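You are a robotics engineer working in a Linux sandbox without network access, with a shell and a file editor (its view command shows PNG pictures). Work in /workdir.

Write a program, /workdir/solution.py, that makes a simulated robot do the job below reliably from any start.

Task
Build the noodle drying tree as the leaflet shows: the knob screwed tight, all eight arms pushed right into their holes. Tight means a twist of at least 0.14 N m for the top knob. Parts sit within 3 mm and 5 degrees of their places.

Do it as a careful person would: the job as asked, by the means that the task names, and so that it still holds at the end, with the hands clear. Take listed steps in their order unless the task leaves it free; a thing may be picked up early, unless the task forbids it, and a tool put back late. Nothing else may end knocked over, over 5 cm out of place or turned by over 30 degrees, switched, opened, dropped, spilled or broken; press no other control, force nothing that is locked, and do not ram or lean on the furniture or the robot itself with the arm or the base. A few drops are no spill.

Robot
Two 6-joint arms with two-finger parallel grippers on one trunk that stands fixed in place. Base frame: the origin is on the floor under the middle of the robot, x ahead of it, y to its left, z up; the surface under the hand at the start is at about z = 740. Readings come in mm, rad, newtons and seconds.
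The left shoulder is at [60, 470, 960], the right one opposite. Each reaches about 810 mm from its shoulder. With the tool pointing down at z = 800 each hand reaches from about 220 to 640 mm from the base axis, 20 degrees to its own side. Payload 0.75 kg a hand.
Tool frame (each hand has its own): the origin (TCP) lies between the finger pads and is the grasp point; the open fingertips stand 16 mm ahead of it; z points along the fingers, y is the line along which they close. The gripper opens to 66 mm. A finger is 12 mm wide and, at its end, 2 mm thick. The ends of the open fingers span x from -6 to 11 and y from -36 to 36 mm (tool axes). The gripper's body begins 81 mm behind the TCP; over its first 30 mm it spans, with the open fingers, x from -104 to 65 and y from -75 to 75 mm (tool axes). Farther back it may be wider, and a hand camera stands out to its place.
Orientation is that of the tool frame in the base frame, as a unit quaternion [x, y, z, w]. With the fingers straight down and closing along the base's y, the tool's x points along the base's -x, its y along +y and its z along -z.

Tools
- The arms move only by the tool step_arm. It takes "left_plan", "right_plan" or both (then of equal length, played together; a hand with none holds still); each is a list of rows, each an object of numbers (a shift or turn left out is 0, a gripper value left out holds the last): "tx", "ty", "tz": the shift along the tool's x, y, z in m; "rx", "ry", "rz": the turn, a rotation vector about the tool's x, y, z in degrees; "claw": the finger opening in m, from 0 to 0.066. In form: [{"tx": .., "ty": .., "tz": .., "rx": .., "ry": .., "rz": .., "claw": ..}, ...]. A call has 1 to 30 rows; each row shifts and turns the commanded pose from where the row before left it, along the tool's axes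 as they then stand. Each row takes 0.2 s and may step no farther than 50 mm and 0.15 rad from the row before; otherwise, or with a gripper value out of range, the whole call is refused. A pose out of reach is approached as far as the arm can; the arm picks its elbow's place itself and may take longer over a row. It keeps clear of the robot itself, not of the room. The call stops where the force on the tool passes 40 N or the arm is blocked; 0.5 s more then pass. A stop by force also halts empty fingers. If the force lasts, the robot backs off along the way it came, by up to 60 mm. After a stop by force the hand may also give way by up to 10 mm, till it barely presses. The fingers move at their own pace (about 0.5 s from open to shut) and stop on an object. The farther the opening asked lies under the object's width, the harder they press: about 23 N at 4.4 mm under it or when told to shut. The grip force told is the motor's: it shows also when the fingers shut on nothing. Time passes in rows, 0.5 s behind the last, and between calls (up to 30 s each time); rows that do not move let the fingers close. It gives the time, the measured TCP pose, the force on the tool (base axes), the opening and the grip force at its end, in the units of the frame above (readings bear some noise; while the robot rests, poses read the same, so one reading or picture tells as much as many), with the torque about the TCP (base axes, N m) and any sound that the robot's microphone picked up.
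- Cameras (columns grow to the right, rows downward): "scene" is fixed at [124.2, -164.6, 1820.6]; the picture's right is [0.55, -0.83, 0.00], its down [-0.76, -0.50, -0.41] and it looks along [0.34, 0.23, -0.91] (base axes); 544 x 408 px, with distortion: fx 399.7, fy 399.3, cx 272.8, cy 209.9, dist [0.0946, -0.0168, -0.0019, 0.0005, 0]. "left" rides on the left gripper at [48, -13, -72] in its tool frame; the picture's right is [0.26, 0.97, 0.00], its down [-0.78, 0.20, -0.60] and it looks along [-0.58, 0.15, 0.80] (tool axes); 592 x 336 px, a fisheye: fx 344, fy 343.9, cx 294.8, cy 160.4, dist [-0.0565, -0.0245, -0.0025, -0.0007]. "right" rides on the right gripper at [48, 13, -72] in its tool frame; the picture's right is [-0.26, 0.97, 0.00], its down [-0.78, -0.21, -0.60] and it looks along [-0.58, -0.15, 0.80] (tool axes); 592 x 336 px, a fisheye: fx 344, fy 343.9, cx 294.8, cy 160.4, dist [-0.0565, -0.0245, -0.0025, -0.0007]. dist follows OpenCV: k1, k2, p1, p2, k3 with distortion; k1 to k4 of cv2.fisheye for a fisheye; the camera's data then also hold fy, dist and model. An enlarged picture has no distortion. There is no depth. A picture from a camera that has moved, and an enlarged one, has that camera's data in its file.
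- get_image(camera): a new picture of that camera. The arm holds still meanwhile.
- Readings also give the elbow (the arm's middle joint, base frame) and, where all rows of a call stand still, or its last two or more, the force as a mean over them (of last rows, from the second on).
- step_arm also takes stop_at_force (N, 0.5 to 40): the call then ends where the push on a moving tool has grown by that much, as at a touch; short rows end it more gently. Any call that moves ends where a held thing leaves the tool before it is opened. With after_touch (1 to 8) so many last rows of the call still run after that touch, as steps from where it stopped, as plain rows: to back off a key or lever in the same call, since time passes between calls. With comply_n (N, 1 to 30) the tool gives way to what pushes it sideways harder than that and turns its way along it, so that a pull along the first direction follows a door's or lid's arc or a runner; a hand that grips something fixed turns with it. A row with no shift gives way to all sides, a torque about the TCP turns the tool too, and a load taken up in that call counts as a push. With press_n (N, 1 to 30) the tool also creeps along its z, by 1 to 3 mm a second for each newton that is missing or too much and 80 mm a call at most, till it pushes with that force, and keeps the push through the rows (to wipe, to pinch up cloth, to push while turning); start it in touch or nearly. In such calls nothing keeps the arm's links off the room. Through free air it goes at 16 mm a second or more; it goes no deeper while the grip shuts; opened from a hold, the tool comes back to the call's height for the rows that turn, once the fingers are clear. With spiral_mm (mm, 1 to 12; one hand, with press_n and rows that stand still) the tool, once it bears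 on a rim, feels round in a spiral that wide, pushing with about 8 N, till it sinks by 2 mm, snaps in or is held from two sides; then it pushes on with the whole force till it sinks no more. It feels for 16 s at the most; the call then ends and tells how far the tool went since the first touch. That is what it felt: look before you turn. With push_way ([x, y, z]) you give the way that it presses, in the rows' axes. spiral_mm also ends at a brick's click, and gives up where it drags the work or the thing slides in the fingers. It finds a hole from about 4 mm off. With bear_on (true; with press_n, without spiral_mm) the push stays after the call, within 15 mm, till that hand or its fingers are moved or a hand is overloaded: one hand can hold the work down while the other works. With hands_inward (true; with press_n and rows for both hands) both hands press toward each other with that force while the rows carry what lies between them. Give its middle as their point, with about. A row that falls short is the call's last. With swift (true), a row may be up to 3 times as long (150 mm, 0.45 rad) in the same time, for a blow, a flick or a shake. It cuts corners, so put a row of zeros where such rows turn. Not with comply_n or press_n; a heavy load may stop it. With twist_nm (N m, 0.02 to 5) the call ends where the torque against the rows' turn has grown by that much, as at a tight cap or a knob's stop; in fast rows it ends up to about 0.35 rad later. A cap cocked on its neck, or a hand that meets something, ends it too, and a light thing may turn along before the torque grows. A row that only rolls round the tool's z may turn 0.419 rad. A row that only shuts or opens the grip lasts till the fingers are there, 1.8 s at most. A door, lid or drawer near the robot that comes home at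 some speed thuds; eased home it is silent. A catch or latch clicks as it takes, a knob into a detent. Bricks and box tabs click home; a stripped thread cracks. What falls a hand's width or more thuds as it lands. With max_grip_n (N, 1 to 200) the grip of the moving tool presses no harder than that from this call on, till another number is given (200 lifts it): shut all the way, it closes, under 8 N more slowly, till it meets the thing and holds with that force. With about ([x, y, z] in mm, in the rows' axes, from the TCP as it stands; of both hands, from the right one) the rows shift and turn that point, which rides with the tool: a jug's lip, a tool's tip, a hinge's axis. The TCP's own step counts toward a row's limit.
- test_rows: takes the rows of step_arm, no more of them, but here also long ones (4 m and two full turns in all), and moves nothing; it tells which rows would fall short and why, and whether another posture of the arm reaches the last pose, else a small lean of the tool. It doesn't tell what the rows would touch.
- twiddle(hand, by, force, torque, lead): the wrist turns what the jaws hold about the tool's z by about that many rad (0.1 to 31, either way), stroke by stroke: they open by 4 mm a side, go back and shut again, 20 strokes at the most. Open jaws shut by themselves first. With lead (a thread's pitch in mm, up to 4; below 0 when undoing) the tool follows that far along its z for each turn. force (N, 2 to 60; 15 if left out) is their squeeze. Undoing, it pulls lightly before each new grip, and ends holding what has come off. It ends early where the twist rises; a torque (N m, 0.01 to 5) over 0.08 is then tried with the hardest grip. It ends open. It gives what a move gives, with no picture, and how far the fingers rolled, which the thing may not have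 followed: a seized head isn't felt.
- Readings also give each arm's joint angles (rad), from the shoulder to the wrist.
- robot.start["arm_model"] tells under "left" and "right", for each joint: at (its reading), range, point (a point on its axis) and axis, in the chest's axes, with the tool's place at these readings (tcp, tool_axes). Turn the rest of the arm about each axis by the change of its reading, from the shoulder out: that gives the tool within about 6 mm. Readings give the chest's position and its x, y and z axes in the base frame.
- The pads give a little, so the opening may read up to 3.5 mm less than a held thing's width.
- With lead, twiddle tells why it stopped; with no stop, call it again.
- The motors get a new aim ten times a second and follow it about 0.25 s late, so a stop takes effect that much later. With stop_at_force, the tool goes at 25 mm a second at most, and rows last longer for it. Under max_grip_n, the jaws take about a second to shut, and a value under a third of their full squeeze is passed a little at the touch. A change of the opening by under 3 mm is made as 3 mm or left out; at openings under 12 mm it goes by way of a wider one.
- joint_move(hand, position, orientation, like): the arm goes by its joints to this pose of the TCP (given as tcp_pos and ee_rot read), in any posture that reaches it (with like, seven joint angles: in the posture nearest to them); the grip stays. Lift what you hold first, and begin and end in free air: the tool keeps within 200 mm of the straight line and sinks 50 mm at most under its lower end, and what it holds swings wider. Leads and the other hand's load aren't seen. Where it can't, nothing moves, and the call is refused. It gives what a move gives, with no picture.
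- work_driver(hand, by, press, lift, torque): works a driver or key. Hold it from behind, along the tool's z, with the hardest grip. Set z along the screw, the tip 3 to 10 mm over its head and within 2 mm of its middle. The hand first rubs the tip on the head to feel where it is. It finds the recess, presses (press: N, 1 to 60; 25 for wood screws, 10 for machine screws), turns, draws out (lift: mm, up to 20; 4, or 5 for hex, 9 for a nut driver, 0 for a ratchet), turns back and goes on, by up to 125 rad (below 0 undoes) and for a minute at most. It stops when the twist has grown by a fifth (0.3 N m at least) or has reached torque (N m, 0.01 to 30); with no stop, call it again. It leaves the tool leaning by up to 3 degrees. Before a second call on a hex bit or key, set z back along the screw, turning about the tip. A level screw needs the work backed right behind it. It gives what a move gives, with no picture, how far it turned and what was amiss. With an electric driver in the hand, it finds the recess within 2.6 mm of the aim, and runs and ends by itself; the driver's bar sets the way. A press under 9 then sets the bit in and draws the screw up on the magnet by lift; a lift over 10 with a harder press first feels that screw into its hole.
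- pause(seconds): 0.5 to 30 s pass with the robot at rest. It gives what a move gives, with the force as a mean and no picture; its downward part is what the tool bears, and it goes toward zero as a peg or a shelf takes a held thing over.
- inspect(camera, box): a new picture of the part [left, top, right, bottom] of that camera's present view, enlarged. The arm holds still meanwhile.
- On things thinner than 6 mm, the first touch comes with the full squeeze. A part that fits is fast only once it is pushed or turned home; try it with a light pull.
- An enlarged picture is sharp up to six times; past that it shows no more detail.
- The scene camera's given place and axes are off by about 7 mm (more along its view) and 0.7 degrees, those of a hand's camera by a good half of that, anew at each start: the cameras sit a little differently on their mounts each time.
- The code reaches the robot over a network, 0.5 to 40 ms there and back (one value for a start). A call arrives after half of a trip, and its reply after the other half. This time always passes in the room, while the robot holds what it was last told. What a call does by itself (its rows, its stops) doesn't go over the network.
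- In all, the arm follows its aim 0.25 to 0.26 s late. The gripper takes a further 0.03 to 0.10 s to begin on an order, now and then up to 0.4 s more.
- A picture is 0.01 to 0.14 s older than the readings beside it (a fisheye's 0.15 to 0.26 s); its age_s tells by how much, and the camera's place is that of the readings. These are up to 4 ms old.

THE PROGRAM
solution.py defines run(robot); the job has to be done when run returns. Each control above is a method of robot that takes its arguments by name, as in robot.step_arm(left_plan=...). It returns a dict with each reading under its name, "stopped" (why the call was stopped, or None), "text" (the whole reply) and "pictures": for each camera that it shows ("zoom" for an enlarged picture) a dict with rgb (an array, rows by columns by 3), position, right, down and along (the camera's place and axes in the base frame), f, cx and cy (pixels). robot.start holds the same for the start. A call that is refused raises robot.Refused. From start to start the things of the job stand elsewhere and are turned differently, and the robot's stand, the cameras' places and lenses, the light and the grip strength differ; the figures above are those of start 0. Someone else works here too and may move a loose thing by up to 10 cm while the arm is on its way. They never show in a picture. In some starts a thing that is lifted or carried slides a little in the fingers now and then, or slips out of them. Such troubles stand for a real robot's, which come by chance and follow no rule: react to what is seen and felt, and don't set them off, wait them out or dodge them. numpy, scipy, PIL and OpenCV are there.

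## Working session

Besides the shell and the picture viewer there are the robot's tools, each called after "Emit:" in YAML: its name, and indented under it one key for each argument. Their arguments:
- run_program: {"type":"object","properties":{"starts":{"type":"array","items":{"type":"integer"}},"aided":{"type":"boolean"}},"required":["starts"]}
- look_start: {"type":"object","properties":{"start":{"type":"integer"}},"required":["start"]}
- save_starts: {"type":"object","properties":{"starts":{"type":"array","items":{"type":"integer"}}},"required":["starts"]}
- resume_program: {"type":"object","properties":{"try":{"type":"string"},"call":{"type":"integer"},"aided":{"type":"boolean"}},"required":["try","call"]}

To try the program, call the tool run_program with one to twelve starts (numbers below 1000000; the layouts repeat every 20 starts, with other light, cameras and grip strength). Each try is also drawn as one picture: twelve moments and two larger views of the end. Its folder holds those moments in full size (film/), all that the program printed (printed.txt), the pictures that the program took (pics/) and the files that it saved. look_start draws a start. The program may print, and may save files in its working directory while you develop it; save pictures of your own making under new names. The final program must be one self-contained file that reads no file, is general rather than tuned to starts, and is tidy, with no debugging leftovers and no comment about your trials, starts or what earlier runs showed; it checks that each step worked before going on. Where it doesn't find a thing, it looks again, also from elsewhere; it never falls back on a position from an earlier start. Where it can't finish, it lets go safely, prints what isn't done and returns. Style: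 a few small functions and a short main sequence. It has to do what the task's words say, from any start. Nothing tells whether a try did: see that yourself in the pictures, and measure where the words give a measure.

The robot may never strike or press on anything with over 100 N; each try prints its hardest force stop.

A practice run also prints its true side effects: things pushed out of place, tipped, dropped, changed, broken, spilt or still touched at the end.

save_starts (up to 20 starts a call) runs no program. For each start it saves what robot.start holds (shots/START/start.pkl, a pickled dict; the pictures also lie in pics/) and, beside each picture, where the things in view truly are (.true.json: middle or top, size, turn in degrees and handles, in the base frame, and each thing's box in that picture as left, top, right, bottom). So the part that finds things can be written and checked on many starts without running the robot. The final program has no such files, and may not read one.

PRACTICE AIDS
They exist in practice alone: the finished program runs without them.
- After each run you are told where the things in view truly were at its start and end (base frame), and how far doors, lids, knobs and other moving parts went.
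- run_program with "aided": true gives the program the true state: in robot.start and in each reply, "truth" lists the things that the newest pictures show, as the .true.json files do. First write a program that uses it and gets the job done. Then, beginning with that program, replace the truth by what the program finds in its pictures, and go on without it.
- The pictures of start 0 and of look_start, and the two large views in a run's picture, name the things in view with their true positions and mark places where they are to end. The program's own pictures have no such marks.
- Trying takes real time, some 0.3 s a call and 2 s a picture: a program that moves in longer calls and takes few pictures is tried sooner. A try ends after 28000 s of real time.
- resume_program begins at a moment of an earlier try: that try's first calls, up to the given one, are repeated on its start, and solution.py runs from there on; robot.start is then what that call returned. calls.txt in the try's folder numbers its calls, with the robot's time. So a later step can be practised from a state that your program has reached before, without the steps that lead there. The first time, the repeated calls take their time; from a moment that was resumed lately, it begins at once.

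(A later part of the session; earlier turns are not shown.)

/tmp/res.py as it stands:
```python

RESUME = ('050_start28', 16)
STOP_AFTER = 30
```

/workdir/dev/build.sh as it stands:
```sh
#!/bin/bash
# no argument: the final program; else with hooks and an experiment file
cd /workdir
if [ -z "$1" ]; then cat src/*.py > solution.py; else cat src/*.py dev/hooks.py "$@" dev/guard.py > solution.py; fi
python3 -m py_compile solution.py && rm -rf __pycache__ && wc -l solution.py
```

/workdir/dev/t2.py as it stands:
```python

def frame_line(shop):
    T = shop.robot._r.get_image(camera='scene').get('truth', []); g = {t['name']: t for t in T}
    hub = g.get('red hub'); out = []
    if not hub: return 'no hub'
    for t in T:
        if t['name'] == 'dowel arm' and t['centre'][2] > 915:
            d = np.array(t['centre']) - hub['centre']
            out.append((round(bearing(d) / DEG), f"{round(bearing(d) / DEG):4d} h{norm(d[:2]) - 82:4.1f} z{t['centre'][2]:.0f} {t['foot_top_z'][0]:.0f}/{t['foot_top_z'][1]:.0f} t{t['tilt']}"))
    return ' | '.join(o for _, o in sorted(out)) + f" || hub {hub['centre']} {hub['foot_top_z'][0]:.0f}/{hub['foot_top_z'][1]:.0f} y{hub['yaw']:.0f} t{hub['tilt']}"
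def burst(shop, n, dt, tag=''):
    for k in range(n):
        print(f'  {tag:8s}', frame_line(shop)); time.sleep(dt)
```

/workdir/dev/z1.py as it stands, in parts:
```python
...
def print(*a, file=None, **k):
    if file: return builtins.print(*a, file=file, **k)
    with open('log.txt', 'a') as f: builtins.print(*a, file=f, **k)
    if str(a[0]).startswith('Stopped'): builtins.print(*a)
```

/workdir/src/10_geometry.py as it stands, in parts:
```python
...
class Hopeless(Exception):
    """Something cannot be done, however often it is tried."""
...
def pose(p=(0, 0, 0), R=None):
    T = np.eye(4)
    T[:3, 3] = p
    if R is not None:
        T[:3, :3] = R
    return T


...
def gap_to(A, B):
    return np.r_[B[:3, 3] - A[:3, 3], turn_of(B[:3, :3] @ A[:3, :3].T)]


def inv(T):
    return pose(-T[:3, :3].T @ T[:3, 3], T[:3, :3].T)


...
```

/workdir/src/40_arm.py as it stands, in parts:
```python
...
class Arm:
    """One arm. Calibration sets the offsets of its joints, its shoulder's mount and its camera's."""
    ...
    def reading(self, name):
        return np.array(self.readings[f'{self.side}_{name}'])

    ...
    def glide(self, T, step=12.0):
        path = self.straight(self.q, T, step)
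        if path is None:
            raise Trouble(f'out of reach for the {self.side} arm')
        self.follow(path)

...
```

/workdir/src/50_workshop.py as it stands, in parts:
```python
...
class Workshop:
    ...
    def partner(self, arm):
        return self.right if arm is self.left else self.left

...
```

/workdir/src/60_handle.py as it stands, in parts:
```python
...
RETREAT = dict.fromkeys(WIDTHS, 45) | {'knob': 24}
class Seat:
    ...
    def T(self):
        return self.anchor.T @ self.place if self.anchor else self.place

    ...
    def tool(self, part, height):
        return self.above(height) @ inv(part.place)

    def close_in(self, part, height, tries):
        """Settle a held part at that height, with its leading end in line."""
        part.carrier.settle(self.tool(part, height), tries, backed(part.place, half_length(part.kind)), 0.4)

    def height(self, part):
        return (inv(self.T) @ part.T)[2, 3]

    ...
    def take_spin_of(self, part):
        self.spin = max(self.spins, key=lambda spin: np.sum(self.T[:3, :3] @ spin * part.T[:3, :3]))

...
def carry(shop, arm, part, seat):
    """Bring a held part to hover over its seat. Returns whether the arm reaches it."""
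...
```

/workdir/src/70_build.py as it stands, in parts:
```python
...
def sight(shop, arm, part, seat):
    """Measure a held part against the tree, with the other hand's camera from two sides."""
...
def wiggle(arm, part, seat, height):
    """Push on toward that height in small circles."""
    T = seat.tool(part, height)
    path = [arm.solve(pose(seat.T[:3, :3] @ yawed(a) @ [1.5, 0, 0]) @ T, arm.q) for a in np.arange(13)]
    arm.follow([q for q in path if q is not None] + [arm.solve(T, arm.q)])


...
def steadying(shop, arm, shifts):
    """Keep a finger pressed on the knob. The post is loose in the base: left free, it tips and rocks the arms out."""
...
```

```bash
cd /workdir; cut -c1-260 runs/057_start28/log.txt; grep -n "steadying\|push_on\|let_go" runs/057_start28/moves.txt | cut -c1-200 | head -40; cat /tmp/dry.txt
```

```text
       fit locate dowel 0.86 d [-0.42  0.02  0.04] [-0.   -0.01  0.39]
[1339 t2419 c1] locate dowel [ 514.81 -476.68  761.28] z[ 0.99 -0.11  0.  ] yaw 83.9  | TRUE dowel [506.0, -475.0, 762.0] y-6.0 t0 [758.0, 767.0]
[1339 t2419 c2] take dowel right lean 75 h 17 open 25 at [ 514.81 -476.68  761.28]
       fit take dowel 0.75 d [ 2.45 -0.76  0.36] [-0.01 -0.11  0.05]
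     gap 7.8 miss [-1.29  0.   -0.92] [ 0.01 -0.89 -0.09]
       fit sight base 0.79 d [0.55 0.5  0.12] [-0.   -0.   -0.18] | dowel 0.83 d [-1.77 -1.14 -0.52] [-1.39  1.48  0.42]
[1367 t2466 c4]   press left lean 45 aside -15 strain 0.42
     pressed: before [-0.7  -0.29  2.44] after [ 0.48 -1.72  0.92] F [  8.5 -13.2   9.6]
[1383 t2496 c4]   pushed to 6: 7.3 off [-0.26  0.17] TRUE h 7.2 dz 0.0 hub [369.0, -76.0, 948.0] y88.0 dowel y43.0 t15 ALL d-89:0.0 d-3:0.2 d88:-0.9 d178:0.1 r-138:7.2 r-47:0.8 r43:0.1 r133:0.1
[1384 t2499 c4]   pushed to -4: -4.6 off [-0.76 -0.41] TRUE h -1.3 dz 0.0 hub [372.0, -73.0, 948.0] y87.0 dowel y42.0 t15 ALL d-90:0.0 d-3:0.2 d89:0.0 d177:0.1 r-138:-1.3 r-48:0.9 r42:0.1 r132:0.1
  let go   -138 h-1.3 z945 936/954 t16 |  -47 h 0.8 z945 935/954 t18 |   43 h 0.1 z945 936/954 t108 |  133 h 0.8 z945 935/955 t36 || hub [369.0, -76.0, 948.0] 936/960 y87 t0
  let go   -138 h-1.3 z945 936/954 t16 |  -47 h 0.8 z945 935/954 t18 |   43 h 0.1 z945 936/954 t108 |  133 h 0.8 z945 935/955 t36 || hub [369.0, -76.0, 948.0] 936/960 y87 t0
  released [ 0.04 -0.08  0.21] [-1.9  3.7 -2.8]
  released -137 h-0.6 z945 936/954 t16 |  -48 h 0.9 z945 935/954 t18 |   43 h-0.6 z945 936/954 t108 |  133 h 0.1 z945 935/955 t36 || hub [369.0, -75.0, 948.0] 936/960 y87 t0
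  released -137 h-0.6 z945 936/954 t16 |  -48 h 0.9 z945 935/954 t18 |   43 h-0.6 z945 936/954 t108 |  133 h 0.1 z945 935/955 t36 || hub [369.0, -75.0, 948.0] 936/960 y87 t0
  lifted [-0.92 -1.22 22.14]
  lifted   -137 h-0.6 z945 936/954 t16 |  -48 h 0.9 z945 935/954 t18 |   43 h-0.6 z945 936/954 t108 |  133 h 0.1 z945 935/955 t36 || hub [369.0, -75.0, 948.0] 936/960 y87 t0
  lifted   -137 h-0.6 z945 936/954 t16 |  -48 h 0.9 z945 935/954 t18 |   43 h-0.6 z945 936/954 t108 |  133 h 0.1 z945 935/955 t36 || hub [369.0, -75.0, 948.0] 936/960 y87 t0
  lifted   -137 h-0.6 z945 936/954 t16 |  -48 h 0.9 z945 935/954 t18 |   43 h-0.6 z945 936/954 t108 |  133 h 0.1 z945 935/955 t36 || hub [369.0, -75.0, 948.0] 936/960 y87 t0
       fit see_in_hub base 0.73 d [0.24 1.27 0.09] [-0.    0.    0.12] | dowel 0.79 d [0.03 1.48 0.89] [-0.15  0.21  0.05]
[1401 t2528 c6] seated dowel True [3.08 0.07 0.57] TRUE h -0.6 dz -3.0 hub [369.0, -75.0, 948.0] y87.0 dowel y43.0 t16 ALL d-89:0.0 d-3:0.2 d88:-0.9 d178:0.1 r-137:-0.6 r-48:0.9 r43:-0.6 r133:0.1
CHECKPOINT 17 at call 1401 t=2528 cpu=6
       fit see_in_hub base 0.74 d [-0.11  0.38  0.14] [ 0.   -0.    0.01] | dowel 0.79 d [0.09 0.2  0.92] [-0.12  0.2   0.38]
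[1409 t2539 c7] seated dowel True [3.15 0.22 0.54] TRUE h -0.6 dz -3.0 hub [369.0, -75.0, 948.0] y87.0 dowel y43.0 t16 ALL d-89:0.0 d-3:0.2 d88:-0.9 d178:0.1 r-137:-0.6 r-48:0.9 r43:-0.6 r133:0.1
CHECKPOINT 18 at call 1409 t=2539 cpu=8
       fit see_in_hub base 0.86 d [-0.07 -1.11  0.16] [-0.   -0.    0.14] | dowel 0.86 d [-0.84 -1.17  1.14] [0.23 0.44 0.99]
[1417 t2551 c9] seated dowel True [2.91 0.91 0.96] TRUE h 0.1 dz -3.0 hub [369.0, -75.0, 948.0] y87.0 dowel y133.0 t36 ALL d-89:0.0 d-3:0.2 d88:-0.9 d178:0.1 r-137:-0.6 r-48:0.9 r43:-0.6 r133:0.1
CHECKPOINT 19 at call 1417 t=2551 cpu=9
       fit see_in_hub base 0.65 d [0.16 0.41 0.19] [ 0.    0.   -0.23] | dowel 0.83 d [-0.28  0.03  0.95] [-0.18 -0.23 -0.5 ]
[1425 t2564 c11] seated dowel True [ 3.11 -0.75  1.65] TRUE h 0.9 dz -3.0 hub [369.0, -75.0, 948.0] y87.0 dowel y-48.0 t18 ALL d-89:0.0 d-3:0.2 d88:-0.9 d178:0.1 r-137:-0.6 r-48:0.9 r43:-0.6 r133:0.1
CHECKPOINT 20 at call 1425 t=2564 cpu=11
       fit see_in_hub base 0.78 d [-0.51 -0.76  0.11] [-0.   0.   0.1] | dowel 0.80 d [-0.74  0.45  1.34] [ 0.44 -0.65  0.63]
[1433 t2577 c12] seated dowel True [2.47 0.81 0.47] TRUE h -0.6 dz -3.0 hub [369.0, -75.0, 948.0] y87.0 dowel y-137.0 t108 ALL d-89:0.0 d-3:0.2 d88:-0.9 d178:0.1 r-137:-0.6 r-48:0.9 r43:-0.6 r133:0.1
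CHECKPOINT 21 at call 1433 t=2577 cpu=12
       fit see_in_hub base 0.70 d [0.38 0.19 0.1 ] [ 0.    0.   -0.05] | dowel 0.80 d [0.26 1.25 0.85] [-0.08  0.47 -0.65]
[1441 t2589 c14] seated dowel True [ 3.24 -1.15  0.91] TRUE h 0.1 dz -3.0 hub [369.0, -75.0, 884.0] y89.0 dowel y-3.0 t36 ALL d-89:0.0 d-3:0.2 d88:-0.9 d178:0.1 r-137:-0.6 r-48:0.9 r43:-0.6 r133:0.1
CHECKPOINT 22 at call 1441 t=2589 cpu=14
       fit see_in_hub base 0.75 d [-0.5  -0.43  0.32] [ 0.    0.   -0.14] | dowel 0.89 d [ 3.11 -0.48  0.15] [0.09 0.05 2.84]
[1449 t2601 c15] seated dowel True [3.91 2.77 0.57] TRUE h 0.0 dz -3.0 hub [369.0, -75.0, 884.0] y89.0 dowel y91.0 t36 ALL d-89:0.0 d-3:0.2 d88:-0.9 d178:0.1 r-137:-0.6 r-48:0.9 r43:-0.6 r133:0.1
CHECKPOINT 23 at call 1449 t=2601 cpu=15
       fit see_in_hub base 0.83 d [-0.17  1.75  0.19] [ 0. -0.  0.] | dowel 0.79 d [0.91 2.19 0.17] [-0.01  0.09 -0.82]
[1461 t2625 c17] seated dowel True [ 3.44 -1.02  0.65] TRUE h -0.9 dz -3.0 hub [369.0, -75.0, 884.0] y89.0 dowel y88.0 t54 ALL d-89:0.0 d-3:0.2 d88:-0.9 d178:0.1 r-137:-0.6 r-48:0.9 r43:-0.6 r133:0.1
CHECKPOINT 24 at call 1461 t=2625 cpu=17
       fit see_in_hub base 0.71 d [-0.07 -1.24  0.21] [0.   0.   0.05] | dowel 0.76 d [ 0.16 -4.1   0.84] [-0.15 -0.35 -2.62]
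[1472 t2649 c18] seated dowel True [ 3.31 -2.77  1.01] TRUE h 0.2 dz -3.0 hub [369.0, -75.0, 884.0] y89.0 dowel y-4.0 t36 ALL d-89:0.0 d-3:0.2 d88:-0.9 d178:0.1 r-137:-0.6 r-48:0.9 r43:-0.6 r133:0.1
CHECKPOINT 25 at call 1472 t=2649 cpu=18
17:1370 l __enter__>steadying>travel len 83.0 miss [ 0.6 -1.4 -2.6] 0.4 dq [ 0.01  0.62 -0.72 -0.12  0.49  0.19] F [ 12.9 -18.4   3.6] gap 0.0
18:1371 l __enter__>steadying>settle len 2.5 miss [-0.8 -0.5  1.9] 0.1 dq [ 0.09  0.02 -0.42 -0.15  0.45  0.19] F [-3.6  6.1 -4. ] gap 0.0
19:1372 l __enter__>steadying>settle len 2.6 miss [ 0.  -1.2  3.6] 0.5 dq [ 0.13 -0.04 -0.45 -0.31  0.01  0.23] F [ 5.1 -7.3  4.2] gap 0.0
20:1373 l __enter__>steadying>glide len 17.6 miss [ 0.2  0.3 -1. ] 0.4 dq [-0.02  0.15 -0.21 -0.19  0.35 -0.01] F [ 11.3 -17.3   3. ] gap 0.0
21:1374 l __enter__>steadying>settle len 3.0 miss [0.3 0.1 2.4] 0.3 dq [-0.03  0.06 -0.67 -0.32  0.77  0.19] F [ 4.8 -6.9  4.7] gap 0.0
22:1375 l __enter__>steadying>settle len 2.4 miss [-0.7 -0.3  0.4] 0.3 dq [-0.01 -0.08  0.12  0.43 -0.08 -0.25] F [ 5.8 -8.8  5. ] gap 0.0
29:1383 r push_on>push_on>glide len 9.4 miss [-0.8 -1.   0.3] 0.0 dq [ 0.   -0.24  0.24  0.02  0.01  0.01] F [-7.  -6.4  0. ] gap 7.8
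30:1384 r push_on>push_on>glide len 11.3 miss [0.1 0.7 0.7] 0.4 dq [-0.1  -0.12  0.1   0.04 -0.37 -0.15] F [-7.9 -8.1 -2.3] gap 7.8
32:1387 r push_in>let_go>glide len 45.0 miss [-1.   1.9 -2. ] 0.3 dq [-0.4   0.23  0.11  0.2  -0.41 -0.16] F [ 1.5  1.3 -8. ] gap 35.7
33:1389 l __exit__>steadying>glide len 25.0 miss [-1.  -0.2 -3.7] 0.5 dq [ 0.    0.2   0.25  0.41  0.01 -0.53] F [-1.  -0.4 -6.9] gap 0.0
8: cpu 65 moves 533 looks 181 swings 256 lpo rpo llo lda lsh lre lwa lkn rkn rdo (l35/0/0.4) rdo (l35/0/0.4) rdo (l35/0/0.4) rdo (l35/0/0.4) rdo ldo (r35/0/0.3) rdo (l35/0/0.4) rdo (l35/0/0.4) rdo (l45/-15/0.4) (l35/0/0.4) (l35/0/0.4) (l35/0/0.4) (r35/0/0.3) (l35/0/0.4) (l35/0/0.4) (r35/0/0.3) (l35/0/0.4) last: ['done last check of the arms']
   spot [495.88 -92.81 756.  ] -> [365.88 -82.81 756.  ] L 632 R 493 []
1: cpu 71 moves 556 looks 183 swings 265 lpo lkn lpo llo lda lsh lre lwa lkn rdo ldo (r35/0/0.5) rdo (l35/0/0.3) rdo ldo (r35/0/0.5) rdo (l35/0/0.3) rdo (l35/0/0.3) rdo ldo (r35/0/0.5) rdo (l45/-15/0.5) rdo (l35/0/0.3) (r45/0/0.4) (r35/0/0.5) (r35/0/0.5) (l35/0/0.3) (r35/0/0.5) (r35/0/0.5) (r35/0/0.5) (r35/0/0.5) last: ['done last check of the arms']
   spot [557.14 122.33 756.  ] -> [377.14 122.33 756.  ] L 471 R 672 ['knob']
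3: cpu 66 moves 528 looks 176 swings 255 lpo lpo llo lda lsh lre lwa lkn rdo (l35/0/0.3) ldo (r35/0/0.3) rdo (l75/-31/0.6) rdo (l35/0/0.3) rdo ldo (r35/0/0.3) rdo (l35/0/0.3) rdo (l35/0/0.3) rdo (l35/-30/0.4) (r35/0/0.3) (r35/0/0.3) (l35/0/0.3) (r35/0/0.3) (r35/0/0.3) (l35/0/0.3) (r35/0/0.3) (r35/0/0.3) last: ['done last check of the arms']
   spot [438.43  76.74 756.  ] -> [338.43  66.74 756.  ] L 490 R 605 []
4: cpu 66 moves 537 looks 177 swings 260 lpo lpo llo lda lsh lre lwa lkn ldo (r35/0/0.3) rdo (l35/0/0.3) rdo ldo (r35/0/0.3) rdo (l35/0/0.3) rdo (l35/0/0.3) rdo ldo (r35/0/0.3) rdo (l55/-30/0.7) rdo (l35/0/0.3) (r35/15/0.4) (l35/0/0.3) (r35/0/0.3) (r35/0/0.3) (r35/0/0.3) (r35/0/0.3) (l35/0/0.3) (r35/0/0.3) last: ['done last check of the arms']
   spot [479.26  84.26 756.  ] -> [339.26  64.26 756.  ] L 493 R 603 []
5: cpu 62 moves 541 looks 181 swings 264 lpo rpo llo lda lsh lre lwa lkn rkn rdo (l35/0/0.4) rdo ldo (r35/0/0.3) rdo (l35/30/0.5) rdo (l35/0/0.4) rdo (l35/0/0.4) rdo (l35/0/0.4) rdo (l35/0/0.4) rdo (l35/0/0.4) (l45/-15/0.4) (r35/0/0.3) (l35/0/0.4) (l35/0/0.4) (l35/0/0.4) (l35/0/0.4) (r35/0/0.3) (l35/0/0.4) last: ['done last check of the arms']
   spot [491.14 -71.6  756.  ] -> [381.14 -71.6  756.  ] L 630 R 512 []
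6: cpu 67 moves 533 looks 177 swings 255 lpo lpo llo lda lsh lre lwa lkn ldo (r35/0/0.4) rdo (l35/0/0.3) rdo ldo (r35/0/0.4) rdo (l35/0/0.3) rdo (l35/0/0.3) rdo ldo (r35/0/0.4) rdo (l45/-15/0.5) rdo (l35/0/0.3) (r35/15/0.5) (r35/0/0.4) (r35/0/0.4) (r35/0/0.4) (r35/0/0.4) (r35/0/0.4) (l35/0/0.3) (r35/0/0.4) last: ['done last check of the arms']
   spot [509.52  65.15 756.  ] -> [379.52  95.15 756.  ] L 493 R 649 []
7: cpu 61 moves 554 looks 182 swings 274 lpo rpo llo lda lsh lre lwa lkn rkn rdo (l35/0/0.3) rdo ldo (r35/0/0.3) rdo (l45/15/0.4) rdo (l35/0/0.3) rdo (l35/0/0.3) rdo (l35/0/0.3) rdo ldo (r35/0/0.3) rdo (l35/0/0.3) (l35/0/0.3) (r35/0/0.3) (l35/0/0.3) (l35/0/0.3) (r35/0/0.3) (l35/0/0.3) (r35/0/0.3) (l35/0/0.3) last: ['done last check of the arms']
   spot [579.28  -8.18 756.  ] -> [359.28 -48.18 756.  ] L 598 R 517 []
10: cpu 63 moves 531 looks 177 swings 255 lpo lpo llo lda lsh lre lwa lkn rdo ldo (r35/0/0.4) rdo (l35/45/0.4) rdo (l35/0/0.3) rdo (l35/0/0.3) rdo (l35/0/0.3) rdo ldo (r35/0/0.4) rdo (l35/0/0.3) rdo (l35/0/0.3) (r35/0/0.4) (l35/0/0.3) (r35/0/0.4) (r35/0/0.4) (r35/0/0.4) (r35/0/0.4) (l35/0/0.3) (r35/0/0.4) last: ['done last check of the arms']
   spot [450.67  21.41 756.  ] -> [350.67  71.41 756.  ] L 493 R 615 []
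16: cpu 63 moves 560 looks 183 swings 276 lpo lpo llo lda lsh lre lwa lkn lkn rdo (l35/0/0.3) rdo ldo (r35/0/0.4) rdo (l75/0/0.8) rdo (l35/0/0.3) rdo ldo (r35/0/0.4) rdo (l45/-15/0.4) rdo ldo (r35/0/0.4) rdo (l35/0/0.3) (r35/0/0.4) (r35/0/0.4) (l35/0/0.3) (r35/0/0.4) (r35/0/0.4) (l35/0/0.3) (r35/0/0.4) (l35/0/0.3) last: ['done last check of the arms']
   spot [501.14  38.31 756.  ] -> [391.14  58.31 756.  ] L 528 R 624 []
18: cpu 104 moves 537 looks 177 swings 260 lpo lpo llo lda lsh lre lwa lkn rdo (l35/0/0.3) rdo ldo (r35/0/0.3) rdo (l45/15/0.5) rdo (l35/0/0.3) rdo (l35/0/0.3) rdo (l45/-15/0.5) rdo ldo (r35/0/0.3) rdo (l35/0/0.3) (r35/0/0.3) (r35/0/0.3) (l35/0/0.3) (r35/0/0.3) (r35/0/0.3) (l35/0/0.3) (r35/0/0.3) (l35/0/0.3) last: ['done last check of the arms']
   spot [480.71  32.21 756.  ] -> [370.71  52.21 756.  ] L 521 R 608 []
0: cpu 59 moves 510 looks 159 swings 236 lpo lpo llo lda lsh lre lwa lkn rdo (l35/0/0.3) rdo ldo (r35/0/0.6) rdo (l35/0/0.3) rdo (l35/0/0.3) rdo ldo (r35/0/0.6) rdo (l35/0/0.3) rdo ldo (r35/0/0.6) rdo (l35/0/0.3) (r35/0/0.6) (r35/0/0.6) (l35/0/0.3) (r35/0/0.6) (r35/0/0.6) (r35/0/0.6) (r35/0/0.6) last: ['done arm']
   spot [563.44  56.13 756.  ] -> [413.44  86.13 756.  ] L 522 R 659 []
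   1x !Trying again: no hand can take the dowel.
   1x !  at mount>push_home>choose_hand
   1x !!Hopeless('stop')
2: cpu 59 moves 539 looks 181 swings 262 lpo rpo llo lda lsh lre lwa lkn rkn rdo (l35/0/0.3) rdo ldo (r35/0/0.3) rdo (l35/0/0.3) rdo (l35/0/0.3) rdo (l35/0/0.3) rdo (l35/0/0.3) rdo (l35/0/0.3) rdo (l35/-15/0.4) (l35/-15/0.4) (r35/0/0.3) (l35/0/0.3) (l35/0/0.3) (l35/0/0.3) (l35/0/0.3) (r35/0/0.3) (l35/0/0.3) last: ['done last check of the arms']
   spot [470.8  -38.22 756.  ] -> [340.8  -48.22 756.  ] L 589 R 507 []
9: cpu 58 moves 535 looks 177 swings 258 lpo lpo llo lda lsh lre lwa lkn rdo (l35/0/0.3) rdo (l35/0/0.3) rdo ldo (r35/0/0.3) rdo (l35/0/0.3) rdo (l35/0/0.3) rdo ldo (r35/0/0.3) rdo (l35/0/0.3) rdo (l35/0/0.3) (r35/15/0.3) (l35/0/0.3) (r35/0/0.3) (l35/0/0.3) (r35/0/0.3) (r35/0/0.3) (l35/0/0.3) (r35/0/0.3) last: ['done last check of the arms']
   spot [479.88  17.34 756.  ] -> [339.88  27.34 756.  ] L 524 R 571 []
11: cpu 67 moves 539 looks 177 swings 262 lpo lpo llo lda lsh lre lwa lkn rdo (l35/0/0.3) rdo (l35/0/0.3) rdo ldo (r35/0/0.3) rdo (l35/0/0.3) rdo (l35/0/0.3) rdo ldo (r35/0/0.3) rdo (l35/-15/0.3) rdo (l35/0/0.3) (r35/15/0.3) (l35/0/0.3) (r35/0/0.3) (l35/0/0.3) (r35/0/0.3) (r35/0/0.3) (l35/0/0.3) (r35/0/0.3) last: ['done last check of the arms']
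   spot [458.12   2.26 756.  ] -> [338.12  32.26 756.  ] L 519 R 574 []
12: cpu 61 moves 538 looks 177 swings 261 lpo lpo llo lda lsh lre lwa lkn rdo (l35/0/0.3) rdo (l35/0/0.3) rdo ldo (r35/0/0.4) rdo (l35/0/0.3) rdo (l35/0/0.3) rdo ldo (r35/0/0.4) rdo (l35/-15/0.3) rdo (l35/0/0.3) (r35/15/0.4) (l35/0/0.3) (r35/0/0.4) (r35/0/0.4) (r35/0/0.4) (r35/0/0.4) (l35/0/0.3) (r35/0/0.4) last: ['done last check of the arms']
   spot [589.7   33.78 756.  ] -> [369.7   53.78 756.  ] L 519 R 608 []
```

```bash
cd /workdir; tail -n +31 /tmp/dry.txt | cut -c1-330
cat > /tmp/x.py <<'EOF'

PRESS = [5]
_play2 = Arm.play
def play(arm, rows, **o):
    if o.get('bear_on'): o['press_n'] = PRESS[0]
    _play2(arm, rows, **o)
Arm.play = play
def seat_part(shop, arm, part, seat):
    carry(shop, arm, part, seat)
    seat.take_spin_of(part)
    sight(shop, arm, part, seat)
    other, place = shop.partner(arm), seat.place
    for PRESS[0], offsets in (5, [(6.5, 0)]), (12, [(6.5, 0), (0, 2.2), (-3, 0)]):
        with steadying(shop, other, [-(seat.height(part) + 4) * part.axis, -RETREAT['dowel'] * arm.T[:3, 2]]):
            P = other.T
            def note(tag):
                print(f'  {tag} h {seat.height(part):.1f} off {(inv(seat.T) @ part.T)[:2, 3]} presser {gap_to(P, other.T)[:3]} F {other.reading("ft_force")} Fins {arm.reading("ft_force") @ part.axis:.1f}')
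                burst(shop, 1, 0.0, tag)
            for off in offsets:
                print('PRESS', PRESS, 'offset', off)
                seat.place = place @ pose([*off, 0])
                seat.close_in(part, seat.hover, 2)
                arm.glide(seat.tool(part, seat.entry + 6), 3)
                seat.close_in(part, seat.entry + 3.5, 8); note('before')
                seat.close_in(part, seat.entry - 3.5, 1); note('14.5')
                arm.glide(seat.tool(part, 10), 1.5); note('10')
                arm.glide(seat.tool(part, 6), 1.5); note('6')
                if off[0] > 6 and PRESS[0] == 12: arm.glide(seat.tool(part, -2), 1.5); note('-2')
                if off[0] < 6: wiggle(arm, part, seat, 6); note('wiggled')
                arm.glide(seat.tool(part, seat.hover), 2); note('out')
    raise Hopeless('enough')
clear_hands = lambda shop: None
EOF
dev/build.sh dev/z1.py /tmp/res.py dev/t2.py /tmp/x.py
```

```text
   spot [458.12   2.26 756.  ] -> [338.12  32.26 756.  ] L 519 R 574 []
12: cpu 61 moves 538 looks 177 swings 261 lpo lpo llo lda lsh lre lwa lkn rdo (l35/0/0.3) rdo (l35/0/0.3) rdo ldo (r35/0/0.4) rdo (l35/0/0.3) rdo (l35/0/0.3) rdo ldo (r35/0/0.4) rdo (l35/-15/0.3) rdo (l35/0/0.3) (r35/15/0.4) (l35/0/0.3) (r35/0/0.4) (r35/0/0.4) (r35/0/0.4) (r35/0/0.4) (l35/0/0.3) (r35/0/0.4) last: ['done last che
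   spot [589.7   33.78 756.  ] -> [369.7   53.78 756.  ] L 519 R 608 []
13: cpu 63 moves 534 looks 177 swings 256 lpo lpo llo lda lsh lre lwa lkn rdo (l35/0/0.3) rdo (l35/0/0.3) rdo ldo (r35/0/0.3) rdo (l35/-15/0.3) rdo (l35/0/0.3) rdo ldo (r35/0/0.3) rdo (l35/-15/0.3) rdo (l35/0/0.3) (r35/15/0.4) (l35/-15/0.3) (r35/0/0.3) (l35/0/0.3) (r35/0/0.3) (r35/0/0.3) (l35/0/0.3) (r35/0/0.3) last: ['done last
   spot [499.75  35.97 756.  ] -> [369.75  45.97 756.  ] L 525 R 602 []
14: cpu 62 moves 547 looks 178 swings 265 lpo lpo llo lda lsh lre lwa lkn rdo (l35/0/0.3) rdo ldo (r35/0/0.4) rdo (l35/0/0.3) rdo (l35/0/0.3) rdo ldo (r35/0/0.4) rdo (l45/0/0.5) rdo ldo (r35/0/0.4) rdo (l35/0/0.3) (r35/0/0.4) (r35/0/0.4) (l35/0/0.3) (r35/0/0.4) (r35/0/0.4) (l35/0/0.3) (r35/0/0.4) (l35/0/0.3) last: ['done last ch
   spot [508.58  19.88 756.  ] -> [378.58  59.88 756.  ] L 519 R 618 []
2251 solution.py
```

Emit:
resume_program:
  try: "050_start28"
  call: 1342
  aided: true

```text
start 28: the program ran to its end; ended at 2599 s after 123 calls; force stops 0; side effects: hw tree arm7 is still touched; picture: runs/058_start28/film.png
truly, at the start (base frame, mm): weighted tree base middle [488.0, -94.0, 756.0], turned -2.0 degrees; square post middle [494.0, 324.0, 765.0], turned -82.0 degrees; long sleeve middle [589.0, 242.0, 798.0], turned 173.0 degrees; dark hub middle [386.0, 245.0, 760.0], turned 158.0 degrees; short sleeve middle [593.0, 85.0, 768.0], turned -144.0 degrees; red hub middle [413.0, 141.0, 760.0], turned 156.0 degrees; thick washer middle [507.0, 193.0, 752.0], turned 90.0 degrees; dowel arm middle [532.0, -231.0, 762.0], turned -6.0 degrees; dowel arm middle [528.0, -266.0, 762.0], turned -6.0 degrees; dowel arm middle [525.0, -301.0, 762.0], turned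 -6.0 degrees; dowel arm middle [521.0, -336.0, 762.0], turned -6.0 degrees; dowel arm middle [517.0, -371.0, 762.0], turned -6.0 degrees; dowel arm middle [514.0, -405.0, 762.0], turned -6.0 degrees; dowel arm middle [510.0, -440.0, 762.0], turned -6.0 degrees; dowel arm middle [506.0, -475.0, 762.0], turned -6.0 degrees; top knob middle [449.0, 58.0, 762.0], turned 105.0 degrees
truly, at the end (base frame, mm): weighted tree base middle [369.0, -75.0, 756.0], turned -1.0 degrees; long sleeve middle [370.0, -75.0, 822.0], turned -158.0 degrees; dark hub middle [370.0, -75.0, 884.0], turned 88.0 degrees; short sleeve middle [370.0, -75.0, 916.0], turned -107.0 degrees; red hub middle [371.0, -74.0, 948.0], turned 88.0 degrees; thick washer middle [370.0, -75.0, 965.0], turned 125.0 degrees; dowel arm middle [452.0, -80.0, 881.0], turned -4.0 degrees; dowel arm middle [373.0, 7.0, 881.0], turned 87.0 degrees; dowel arm middle [370.0, -157.0, 881.0], turned 91.0 degrees; dowel arm middle [288.0, -71.0, 881.0], turned -2.0 degrees; dowel arm middle [430.0, -18.0, 945.0], turned -136.0 degrees; dowel arm middle [428.0, -134.0, 945.0], turned -46.0 degrees; dowel arm middle [314.0, -13.0, 945.0], turned 133.0 degrees; dowel arm middle [283.0, -156.0, 953.0], turned 40.0 degrees; top knob middle [371.0, -74.0, 984.0], turned 32.0 degrees; dowel board middle [519.0, -354.0, 751.0], turned -96.0 degrees
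Stopped: enough. Not done: arm, last check of the arms.
```

```bash
cd /workdir; cut -c1-230 runs/058_start28/log.txt
```

```text
       fit locate dowel 0.86 d [-0.45 -0.    0.05] [-0.   -0.03  0.39]
[1339 t2419 c1] locate dowel [ 514.78 -476.7   761.29] z[ 0.99 -0.11  0.  ] yaw 83.9  | TRUE dowel [506.0, -475.0, 762.0] y-6.0 t0 [758.0, 767.0]
[1339 t2419 c2] take dowel right lean 75 h 17 open 25 at [ 514.78 -476.7   761.29]
       fit take dowel 0.74 d [ 2.75 -0.8   0.38] [-0.01 -0.13  0.04]
     gap 7.8 miss [ 0.38  0.   -0.8 ] [-0.23  0.28  0.13]
       fit sight base 0.77 d [0.44 0.43 0.32] [-0.   -0.   -0.18] | dowel 0.84 d [-1.82 -1.32  0.28] [-1.03  1.08  0.53]
[1368 t2467 c4]   press left lean 45 aside -15 strain 0.42
     pressed: before [ 0.57 -0.17  3.1 ] after [ 2.84 -1.51  0.7 ] F [ 10.  -14.4   9.1]
PRESS [5] offset (6.5, 0)
  before h 23.4 off [-0.58 -0.41] presser [ 0.69  0.31 -0.28] F [  6.5 -10.9  11. ] Fins 1.1
  before   -138 h23.6 z942 936/948 t15 |  -47 h 0.8 z945 935/954 t18 |   44 h-0.7 z945 935/954 t108 |  133 h 0.1 z945 936/955 t36 || hub [370.0, -76.0, 948.0] 936/960 y88 t0
  14.5 h 15.2 off [-2.3  -1.15] presser [ 0.58  0.39 -0.28] F [ 7.  -9.1 10.1] Fins 11.3
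  14.5     -139 h18.7 z943 938/949 t15 |  -47 h 0.8 z944 935/954 t17 |   43 h-1.3 z944 934/954 t107 |  133 h 0.1 z946 936/955 t35 || hub [372.0, -74.0, 948.0] 936/961 y88 t1
  10 h 10.0 off [-1.06  0.03] presser [ 0.66  0.49 -0.09] F [ 5.9 -7.9  8.9] Fins 12.6
  10       -138 h18.6 z942 937/948 t15 |  -47 h 1.5 z944 934/954 t16 |   44 h-0.7 z942 930/954 t107 |  134 h-0.7 z946 937/955 t34 || hub [376.0, -71.0, 948.0] 935/962 y89 t2
  6 h 7.0 off [-0.92 -0.13] presser [ 0.71  1.49 -2.51] F [ 6.  -8.3  9.9] Fins 13.1
  6        -137 h18.5 z942 936/948 t14 |  -46 h 0.8 z945 936/954 t15 |   44 h 0.0 z941 928/954 t108 |  134 h-0.7 z945 936/955 t33 || hub [377.0, -68.0, 949.0] 934/963 y89 t3
  out h 36.1 off [ 1.41 -1.56] presser [-0.71  0.55 -2.48] F [ 6.  -8.9 10.4] Fins -13.2
  out      -138 h45.5 z940 934/946 t15 |  -46 h 0.8 z945 936/954 t15 |   44 h-0.7 z941 929/954 t108 |  133 h 0.1 z945 936/955 t33 || hub [376.0, -69.0, 948.0] 934/963 y89 t3
[1389 t2508 c4]   press left lean 45 aside -30 strain 0.46
     pressed: before [-0.89 -1.22  1.84] after [ 0.53 -2.4   0.4 ] F [ 10.3 -12.8  14.1]
PRESS [12] offset (6.5, 0)
  before h 23.1 off [-1.09 -0.2 ] presser [-0.46  0.48 -0.21] F [ 7.3 -9.4 18.2] Fins 1.7
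  before   -138 h23.6 z942 937/948 t14 |  -46 h 2.2 z944 934/954 t18 |   44 h 0.0 z945 937/954 t108 |  134 h 0.8 z945 936/955 t36 || hub [370.0, -76.0, 948.0] 936/960 y89 t0
  14.5 h 14.5 off [-0.86 -1.93] presser [-0.36  0.68 -0.21] F [ 6.7 -8.9 18. ] Fins 11.9
  14.5     -139 h18.0 z942 937/948 t15 |  -46 h 2.2 z944 934/954 t18 |   44 h-0.7 z944 934/954 t107 |  134 h 0.8 z945 936/955 t36 || hub [372.0, -74.0, 948.0] 936/961 y89 t1
  10 h 12.2 off [ 1.24 -0.42] presser [ 0.42  1.18 -0.21] F [ 5.6 -6.5 17.6] Fins 12.9
  10       -139 h18.7 z940 934/946 t14 |  -46 h 2.2 z944 933/954 t17 |   44 h-0.7 z943 932/954 t107 |  134 h 0.8 z946 937/955 t35 || hub [375.0, -73.0, 948.0] 935/961 y89 t2
  6 h 7.6 off [1.15 1.11] presser [ 1.46  2.07 -2.75] F [ 4.6 -3.3 16.4] Fins 16.2
  6        -138 h19.2 z940 935/946 t15 |  -46 h 1.5 z944 934/954 t15 |   44 h-0.7 z941 928/954 t107 |  134 h 0.8 z946 937/955 t33 || hub [378.0, -69.0, 948.0] 934/963 y89 t3
  -2 h 3.7 off [ 4.44 -1.31] presser [ 4.69  4.43 -2.86] F [ 4.5 -1.3 15.9] Fins 19.7
  -2       -139 h18.7 z938 929/946 t15 |  -46 h 1.5 z944 934/954 t14 |   44 h-0.7 z940 926/954 t107 |  134 h 0.8 z946 937/955 t32 || hub [381.0, -67.0, 948.0] 933/963 y89 t4
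  out h 35.1 off [ 0.83 -2.91] presser [-1.22  0.86 -3.05] F [ 1.9 -2.3 14.4] Fins -10.5
  out      -139 h44.2 z942 932/952 t15 |  -46 h 1.5 z945 935/954 t16 |   44 h-0.7 z942 930/954 t108 |  134 h 0.8 z945 936/955 t34 || hub [376.0, -70.0, 948.0] 935/962 y89 t2
PRESS [12] offset (0, 2.2)
  before h 23.1 off [-0.93 -0.87] presser [-1.72  0.76 -3.05] F [-0.3 -0.6 13.2] Fins -2.1
  before   -137 h32.6 z950 939/961 t15 |  -46 h 1.5 z945 935/954 t16 |   44 h-0.7 z942 931/954 t108 |  134 h 0.8 z945 936/955 t34 || hub [376.0, -70.0, 948.0] 935/962 y89 t2
  14.5 h 15.3 off [ 1.07 -0.49] presser [-1.72  0.76 -3.05] F [ 0.4 -1.9 13.8] Fins 11.0
  14.5     -137 h24.8 z948 937/959 t16 |  -46 h 1.5 z945 935/954 t16 |   44 h-0.7 z942 931/954 t108 |  134 h 0.8 z945 936/955 t34 || hub [376.0, -70.0, 948.0] 935/962 y89 t2
  10 h 8.3 off [-0.91  2.07] presser [-1.82  0.76 -3.05] F [ 0.1 -1.8 14.1] Fins 10.7
  10       -135 h17.7 z950 939/961 t15 |  -46 h 1.5 z945 935/954 t16 |   44 h-0.7 z942 931/954 t108 |  134 h 0.8 z945 936/955 t34 || hub [376.0, -70.0, 948.0] 935/962 y89 t2
  6 h 5.1 off [-0.61 -0.16] presser [ 1.27  2.27 -2.85] F [ 1.9  0.3 13.8] Fins 6.0
  6        -137 h17.0 z950 938/961 t16 |  -46 h 1.5 z944 935/954 t15 |   44 h-0.7 z941 928/954 t107 |  133 h 1.5 z946 936/955 t33 || hub [378.0, -69.0, 948.0] 934/963 y88 t3
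     wiggle from 5.1
  wiggled h 6.3 off [0.06 1.64] presser [-0.13  1.56 -3.15] F [-0.1 -1.7 13.6] Fins -1.7
  wiggled  -136 h17.0 z950 937/962 t16 |  -46 h 1.5 z945 935/954 t15 |   44 h-0.7 z941 929/954 t107 |  134 h 0.8 z946 936/955 t33 || hub [377.0, -69.0, 948.0] 934/962 y88 t3
  out h 34.7 off [ 0.17 -1.56] presser [-1.03  1.14 -3.05] F [-0.1 -1.2 13.9] Fins -13.0
  out      -138 h44.7 z949 936/962 t17 |  -46 h 0.8 z945 935/954 t16 |   45 h-0.7 z942 930/954 t108 |  134 h 2.2 z945 936/955 t34 || hub [377.0, -70.0, 948.0] 935/962 y89 t3
PRESS [12] offset (-3, 0)
  before h 22.2 off [ 0.05 -0.57] presser [-1.94  0.73 -3.15] F [-0.5 -1.2 13. ] Fins -3.1
  before   -138 h31.3 z952 939/966 t17 |  -46 h 1.5 z945 935/954 t16 |   44 h 0.0 z942 931/954 t108 |  133 h 1.5 z945 935/955 t34 || hub [376.0, -70.0, 948.0] 935/962 y89 t2
  14.5 h 14.4 off [1.34 0.59] presser [-1.91  0.76 -3.16] F [-0.8  0.4 13.5] Fins 11.4
  14.5     -137 h24.2 z951 938/964 t17 |  -46 h 1.5 z945 935/954 t16 |   44 h 0.0 z942 931/954 t108 |  133 h 1.5 z945 935/955 t34 || hub [376.0, -70.0, 948.0] 935/962 y89 t2
  10 h 10.8 off [1.21 0.59] presser [-1.91  0.66 -3.15] F [-1.  -0.9 11.9] Fins 10.8
  10       -137 h19.9 z951 938/964 t16 |  -46 h 1.5 z945 935/954 t16 |   44 h 0.0 z942 931/954 t108 |  133 h 1.5 z945 935/955 t34 || hub [376.0, -70.0, 948.0] 935/962 y89 t2
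  6 h 6.8 off [0.91 0.54] presser [-0.7   1.37 -3.26] F [ 0.7  0.1 14.2] Fins 13.0
  6        -137 h17.1 z952 939/964 t16 |  -46 h 0.8 z945 935/954 t16 |   44 h-0.7 z942 930/954 t108 |  134 h 0.8 z945 936/955 t34 || hub [377.0, -69.0, 948.0] 935/962 y88 t3
     wiggle from 6.8
  wiggled h 7.2 off [0.34 0.24] presser [-0.8   1.07 -3.25] F [-0.5 -0.9 14.2] Fins -3.3
  wiggled  -137 h18.5 z953 938/967 t17 |  -47 h 1.5 z945 935/954 t16 |   44 h-0.7 z942 929/954 t108 |  134 h 0.8 z946 936/955 t33 || hub [377.0, -69.0, 948.0] 934/962 y88 t3
  out h 34.8 off [0.12 0.49] presser [-1.2   0.97 -3.26] F [-0.1 -1.2 13.8] Fins -12.9
  out      -138 h44.0 z953 938/967 t17 |  -46 h 1.5 z945 935/954 t16 |   44 h 0.0 z942 930/954 t108 |  133 h 1.5 z945 936/955 t34 || hub [376.0, -70.0, 948.0] 935/962 y89 t2
Stopped: enough. Not done: arm, last check of the arms.
```

```bash
cd /workdir; for r in 22 25 26 28 29 30; do echo == $r; grep -h "  height\|take dowel .*lean" runs/050_start$r/log.txt | sed -e 's/^\[[^]]*\] *//' -e 's/hub \[.*//' -e 's/ open.*//' | awk '/take/{printf "\n%s %s %s: ", $3,$5,$7; next} {gsub(/[\[\]]/," "); printf "(%s t%.1f T%s) ", $2, sqrt($7*$7+$8*$8), $11}' | cut -c1-170 | head -14; echo; done
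```

```text
== 22

right 75 26: (9.1 t0.2 T9.4) (0.7 t0.2 T0.9) 
right 55 28: 
left 60 27: (9.5 t0.1 T9.8) (2.8 t0.6 T2.2) (-0.0 t1.6 T-0.1) 
right 60 20: (13.0 t0.7 T11.9) (11.0 t1.6 T10.6) (2.4 t0.9 T0.8) (0.2 t2.6 T-0.6) 
right 60 7: (16.8 t1.9 T15.6) (11.5 t1.4 T9.8) (2.7 t1.2 T2.2) (0.1 t1.8 T-1.0) 
right 90 24: (17.3 t1.4 T16.5) (8.5 t0.1 T8.0) (0.5 t0.2 T-0.6) 
right 60 7: (16.2 t2.3 T16.4) (5.1 t0.4 T4.8) (-1.0 t1.0 T0.3) 
right 60 7: (15.5 t1.2 T13.3) (6.7 t0.1 T5.3) (0.3 t0.9 T-0.6) 
right 60 7: (11.3 t0.3 T10.3) (3.7 t0.3 T2.7) (-0.3 t1.1 T0.1) 

== 25

right 75 26: (10.2 t0.1 T9.8) (1.9 t0.1 T1.7) (-0.4 t0.6 T-0.1) 
right 70 26: 
left 60 50: (10.9 t0.0 T9.2) (1.3 t0.4 T0.3) (0.2 t1.5 T-0.2) 
right 75 17: (10.8 t0.2 T10.1) (1.8 t0.1 T1.2) (0.6 t1.3 T-0.6) 
right 75 26: (10.1 t0.3 T9.2) (1.6 t0.1 T0.8) (0.6 t1.2 T-1.0) 
right 90 24: (9.3 t0.5 T17.7) (5.6 t0.0 T18.4) (0.8 t0.6 T17.9) (1.0 t0.9 T18.7) (0.3 t0.9 T18.9) 
right 90 24: (18.4 t2.0 T18.0) (18.4 t3.1 T17.7) (18.3 t3.9 T18.7) (18.1 t2.1 T18.0) (18.4 t3.0 T18.0) (18.5 t3.7 T17.7) (18.2 t2.4 T18.0) (18.6 t3.4 T18.0) (18.7 t4.3 T1

== 26

left 60 29: (11.7 t0.3 T12.3) (6.2 t1.7 T5.6) (-0.4 t1.9 T-0.7) 
right 60 20: (11.8 t0.3 T11.3) (2.4 t0.6 T2.1) (-0.1 t1.5 T-0.7) 
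right 70 26: 
left 60 50: (9.6 t0.3 T8.8) (0.9 t1.5 T-0.1) (0.2 t2.5 T-0.1) 
right 75 17: (11.8 t0.7 T11.6) (2.1 t0.6 T1.2) (-0.1 t1.5 T0.2) 
right 75 26: (14.1 t0.6 T13.3) (14.0 t1.6 T13.3) (3.6 t0.1 T2.6) (-0.1 t0.9 T-1.0) 
right 70 26: 
left 60 50: (10.6 t0.4 T10.2) (1.9 t0.4 T1.7) (-0.1 t0.8 T-1.0) 
right 75 17: (17.5 t1.8 T16.9) (8.4 t0.6 T8.0) (-0.1 t1.0 T-1.0) 
right 75 6: (18.6 t2.3 T17.4) (18.2 t2.7 T16.6) (17.6 t2.7 T16.6) (14.3 t1.1 T13.3) (11.2 t1.3 T9.8) (6.3 t1.8 T4.4) (0.4 t2.3 T-0.1) 

== 28

right 90 24: (11.5 t0.1 T11.0) (3.3 t0.1 T3.0) (0.8 t1.4 T0.0) (0.7 t2.1 T0.0) (0.8 t2.5 T-1.0) (1.0 t3.0 T-0.9) (0.9 t3.5 T-0.9) 
right 90 24: (18.4 t2.4 T18.0) (19.0 t3.6 T18.0) (18.6 t3.7 T17.0) (12.6 t0.4 T12.0) (3.8 t0.3 T3.0) (0.5 t2.0 T0.0) 
right 75 17: (12.7 t0.3 T12.0) (4.5 t0.4 T4.0) (-0.1 t1.2 T0.0) 
right 75 17: (3.5 t1.4 T5.1) (-1.8 t1.8 T0.2) 
right 70 27: 
left 60 50: (17.4 t1.5 T17.2) (16.6 t2.3 T16.4) (7.7 t1.7 T1.5) (-0.1 t1.9 T-1.3) 
right 75 26: (15.8 t1.9 T15.7) (4.6 t0.4 T5.1) (-0.7 t0.9 T-0.5) 
right 60 7: (16.1 t1.0 T15.8) (11.0 t0.8 T9.4) (1.5 t0.6 T0.8) (0.6 t1.5 T-0.6) 
right 75 17: (10.2 t0.3 T9.3) (0.1 t0.3 T-0.7) 

== 29

right 90 24: (17.1 t1.3 T17.2) (9.1 t0.1 T9.2) (0.3 t0.1 T-0.3) 
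right 60 20: (10.9 t0.6 T9.8) (2.0 t0.6 T0.6) (0.4 t1.1 T-0.4) 
right 90 24: (19.3 t2.5 T17.6) (10.7 t0.7 T9.8) (1.7 t1.1 T0.6) (1.0 t2.1 T-1.0) (1.4 t3.0 T-0.7) (1.2 t3.7 T-0.7) (1.5 t4.2 T-1.3) 
left 60 35: (0.6 t1.8 T-0.4) 
right 60 7: (11.8 t0.4 T11.7) (3.2 t0.4 T3.2) (-0.3 t1.0 T-0.3) 
right 60 7: (13.4 t0.0 T13.0) (7.3 t0.3 T7.2) (-0.3 t0.1 T-0.0) 
right 55 28: 
left 60 27: (9.6 t0.2 T9.4) (0.5 t0.2 T0.9) 
right 60 20: (10.5 t0.2 T8.8) (1.1 t0.2 T-0.1) (0.1 t1.4 T-1.0) 
right 75 26: (18.3 t2.0 T17.0) (8.1 t0.5 T7.1) (1.3 t1.4 T-0.1) (0.6 t2.3 T-0.1) 
left 60 42: (-0.2 t0.1 T-0.0) 
right 60 42: (2.9 t0.9 T2.2) (-0.1 t1.3 T-0.9) 
right 60 42: (0.4 t0.3 T2.1) 

== 30

left 60 46: 
right 55 31: 
left 60 27: (10.7 t0.2 T10.5) (3.3 t0.2 T2.5) (-0.3 t1.1 T-0.2) 
right 75 17: (9.9 t0.1 T9.7) (1.5 t0.1 T1.9) (0.5 t1.5 T1.1) 
right 75 26: (15.2 t0.9 T13.0) (9.1 t0.2 T7.4) (1.0 t0.6 T-0.2) (1.4 t2.0 T-0.3) (1.4 t2.4 T-0.3) (1.4 t2.8 T-1.1) (1.4 t2.8 T-0.3) 
right 75 17: (14.0 t1.8 T10.8) (6.1 t0.4 T6.6) (-0.7 t1.4 T-0.4) 
right 90 24: (15.9 t1.8 T15.5) (5.8 t0.2 T5.1) (-0.9 t1.1 T-0.8) 
right 55 20: 
left 60 27: (9.6 t0.2 T9.2) (0.8 t0.1 T1.2) (-0.5 t0.8 T-0.8) 
right 60 20: (10.4 t0.2 T10.1) (1.5 t0.2 T1.1) (-0.2 t1.4 T0.2) 
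right 75 26: (14.5 t1.2 T14.1) (3.9 t0.1 T3.1) (0.6 t1.2 T0.1) 
left 75 26: (-0.5 t0.8 T-0.9) 
right 60 35: (0.9 t0.8 T-0.8) (1.0 t1.9 T0.2) (1.0 t2.8 T-0.8) (0.9 t3.4 T-0.8) (0.9 t4.0 T-0.8) (1.2 t4.7 T0.2) (1.0 t5.2 T0.1) 
```

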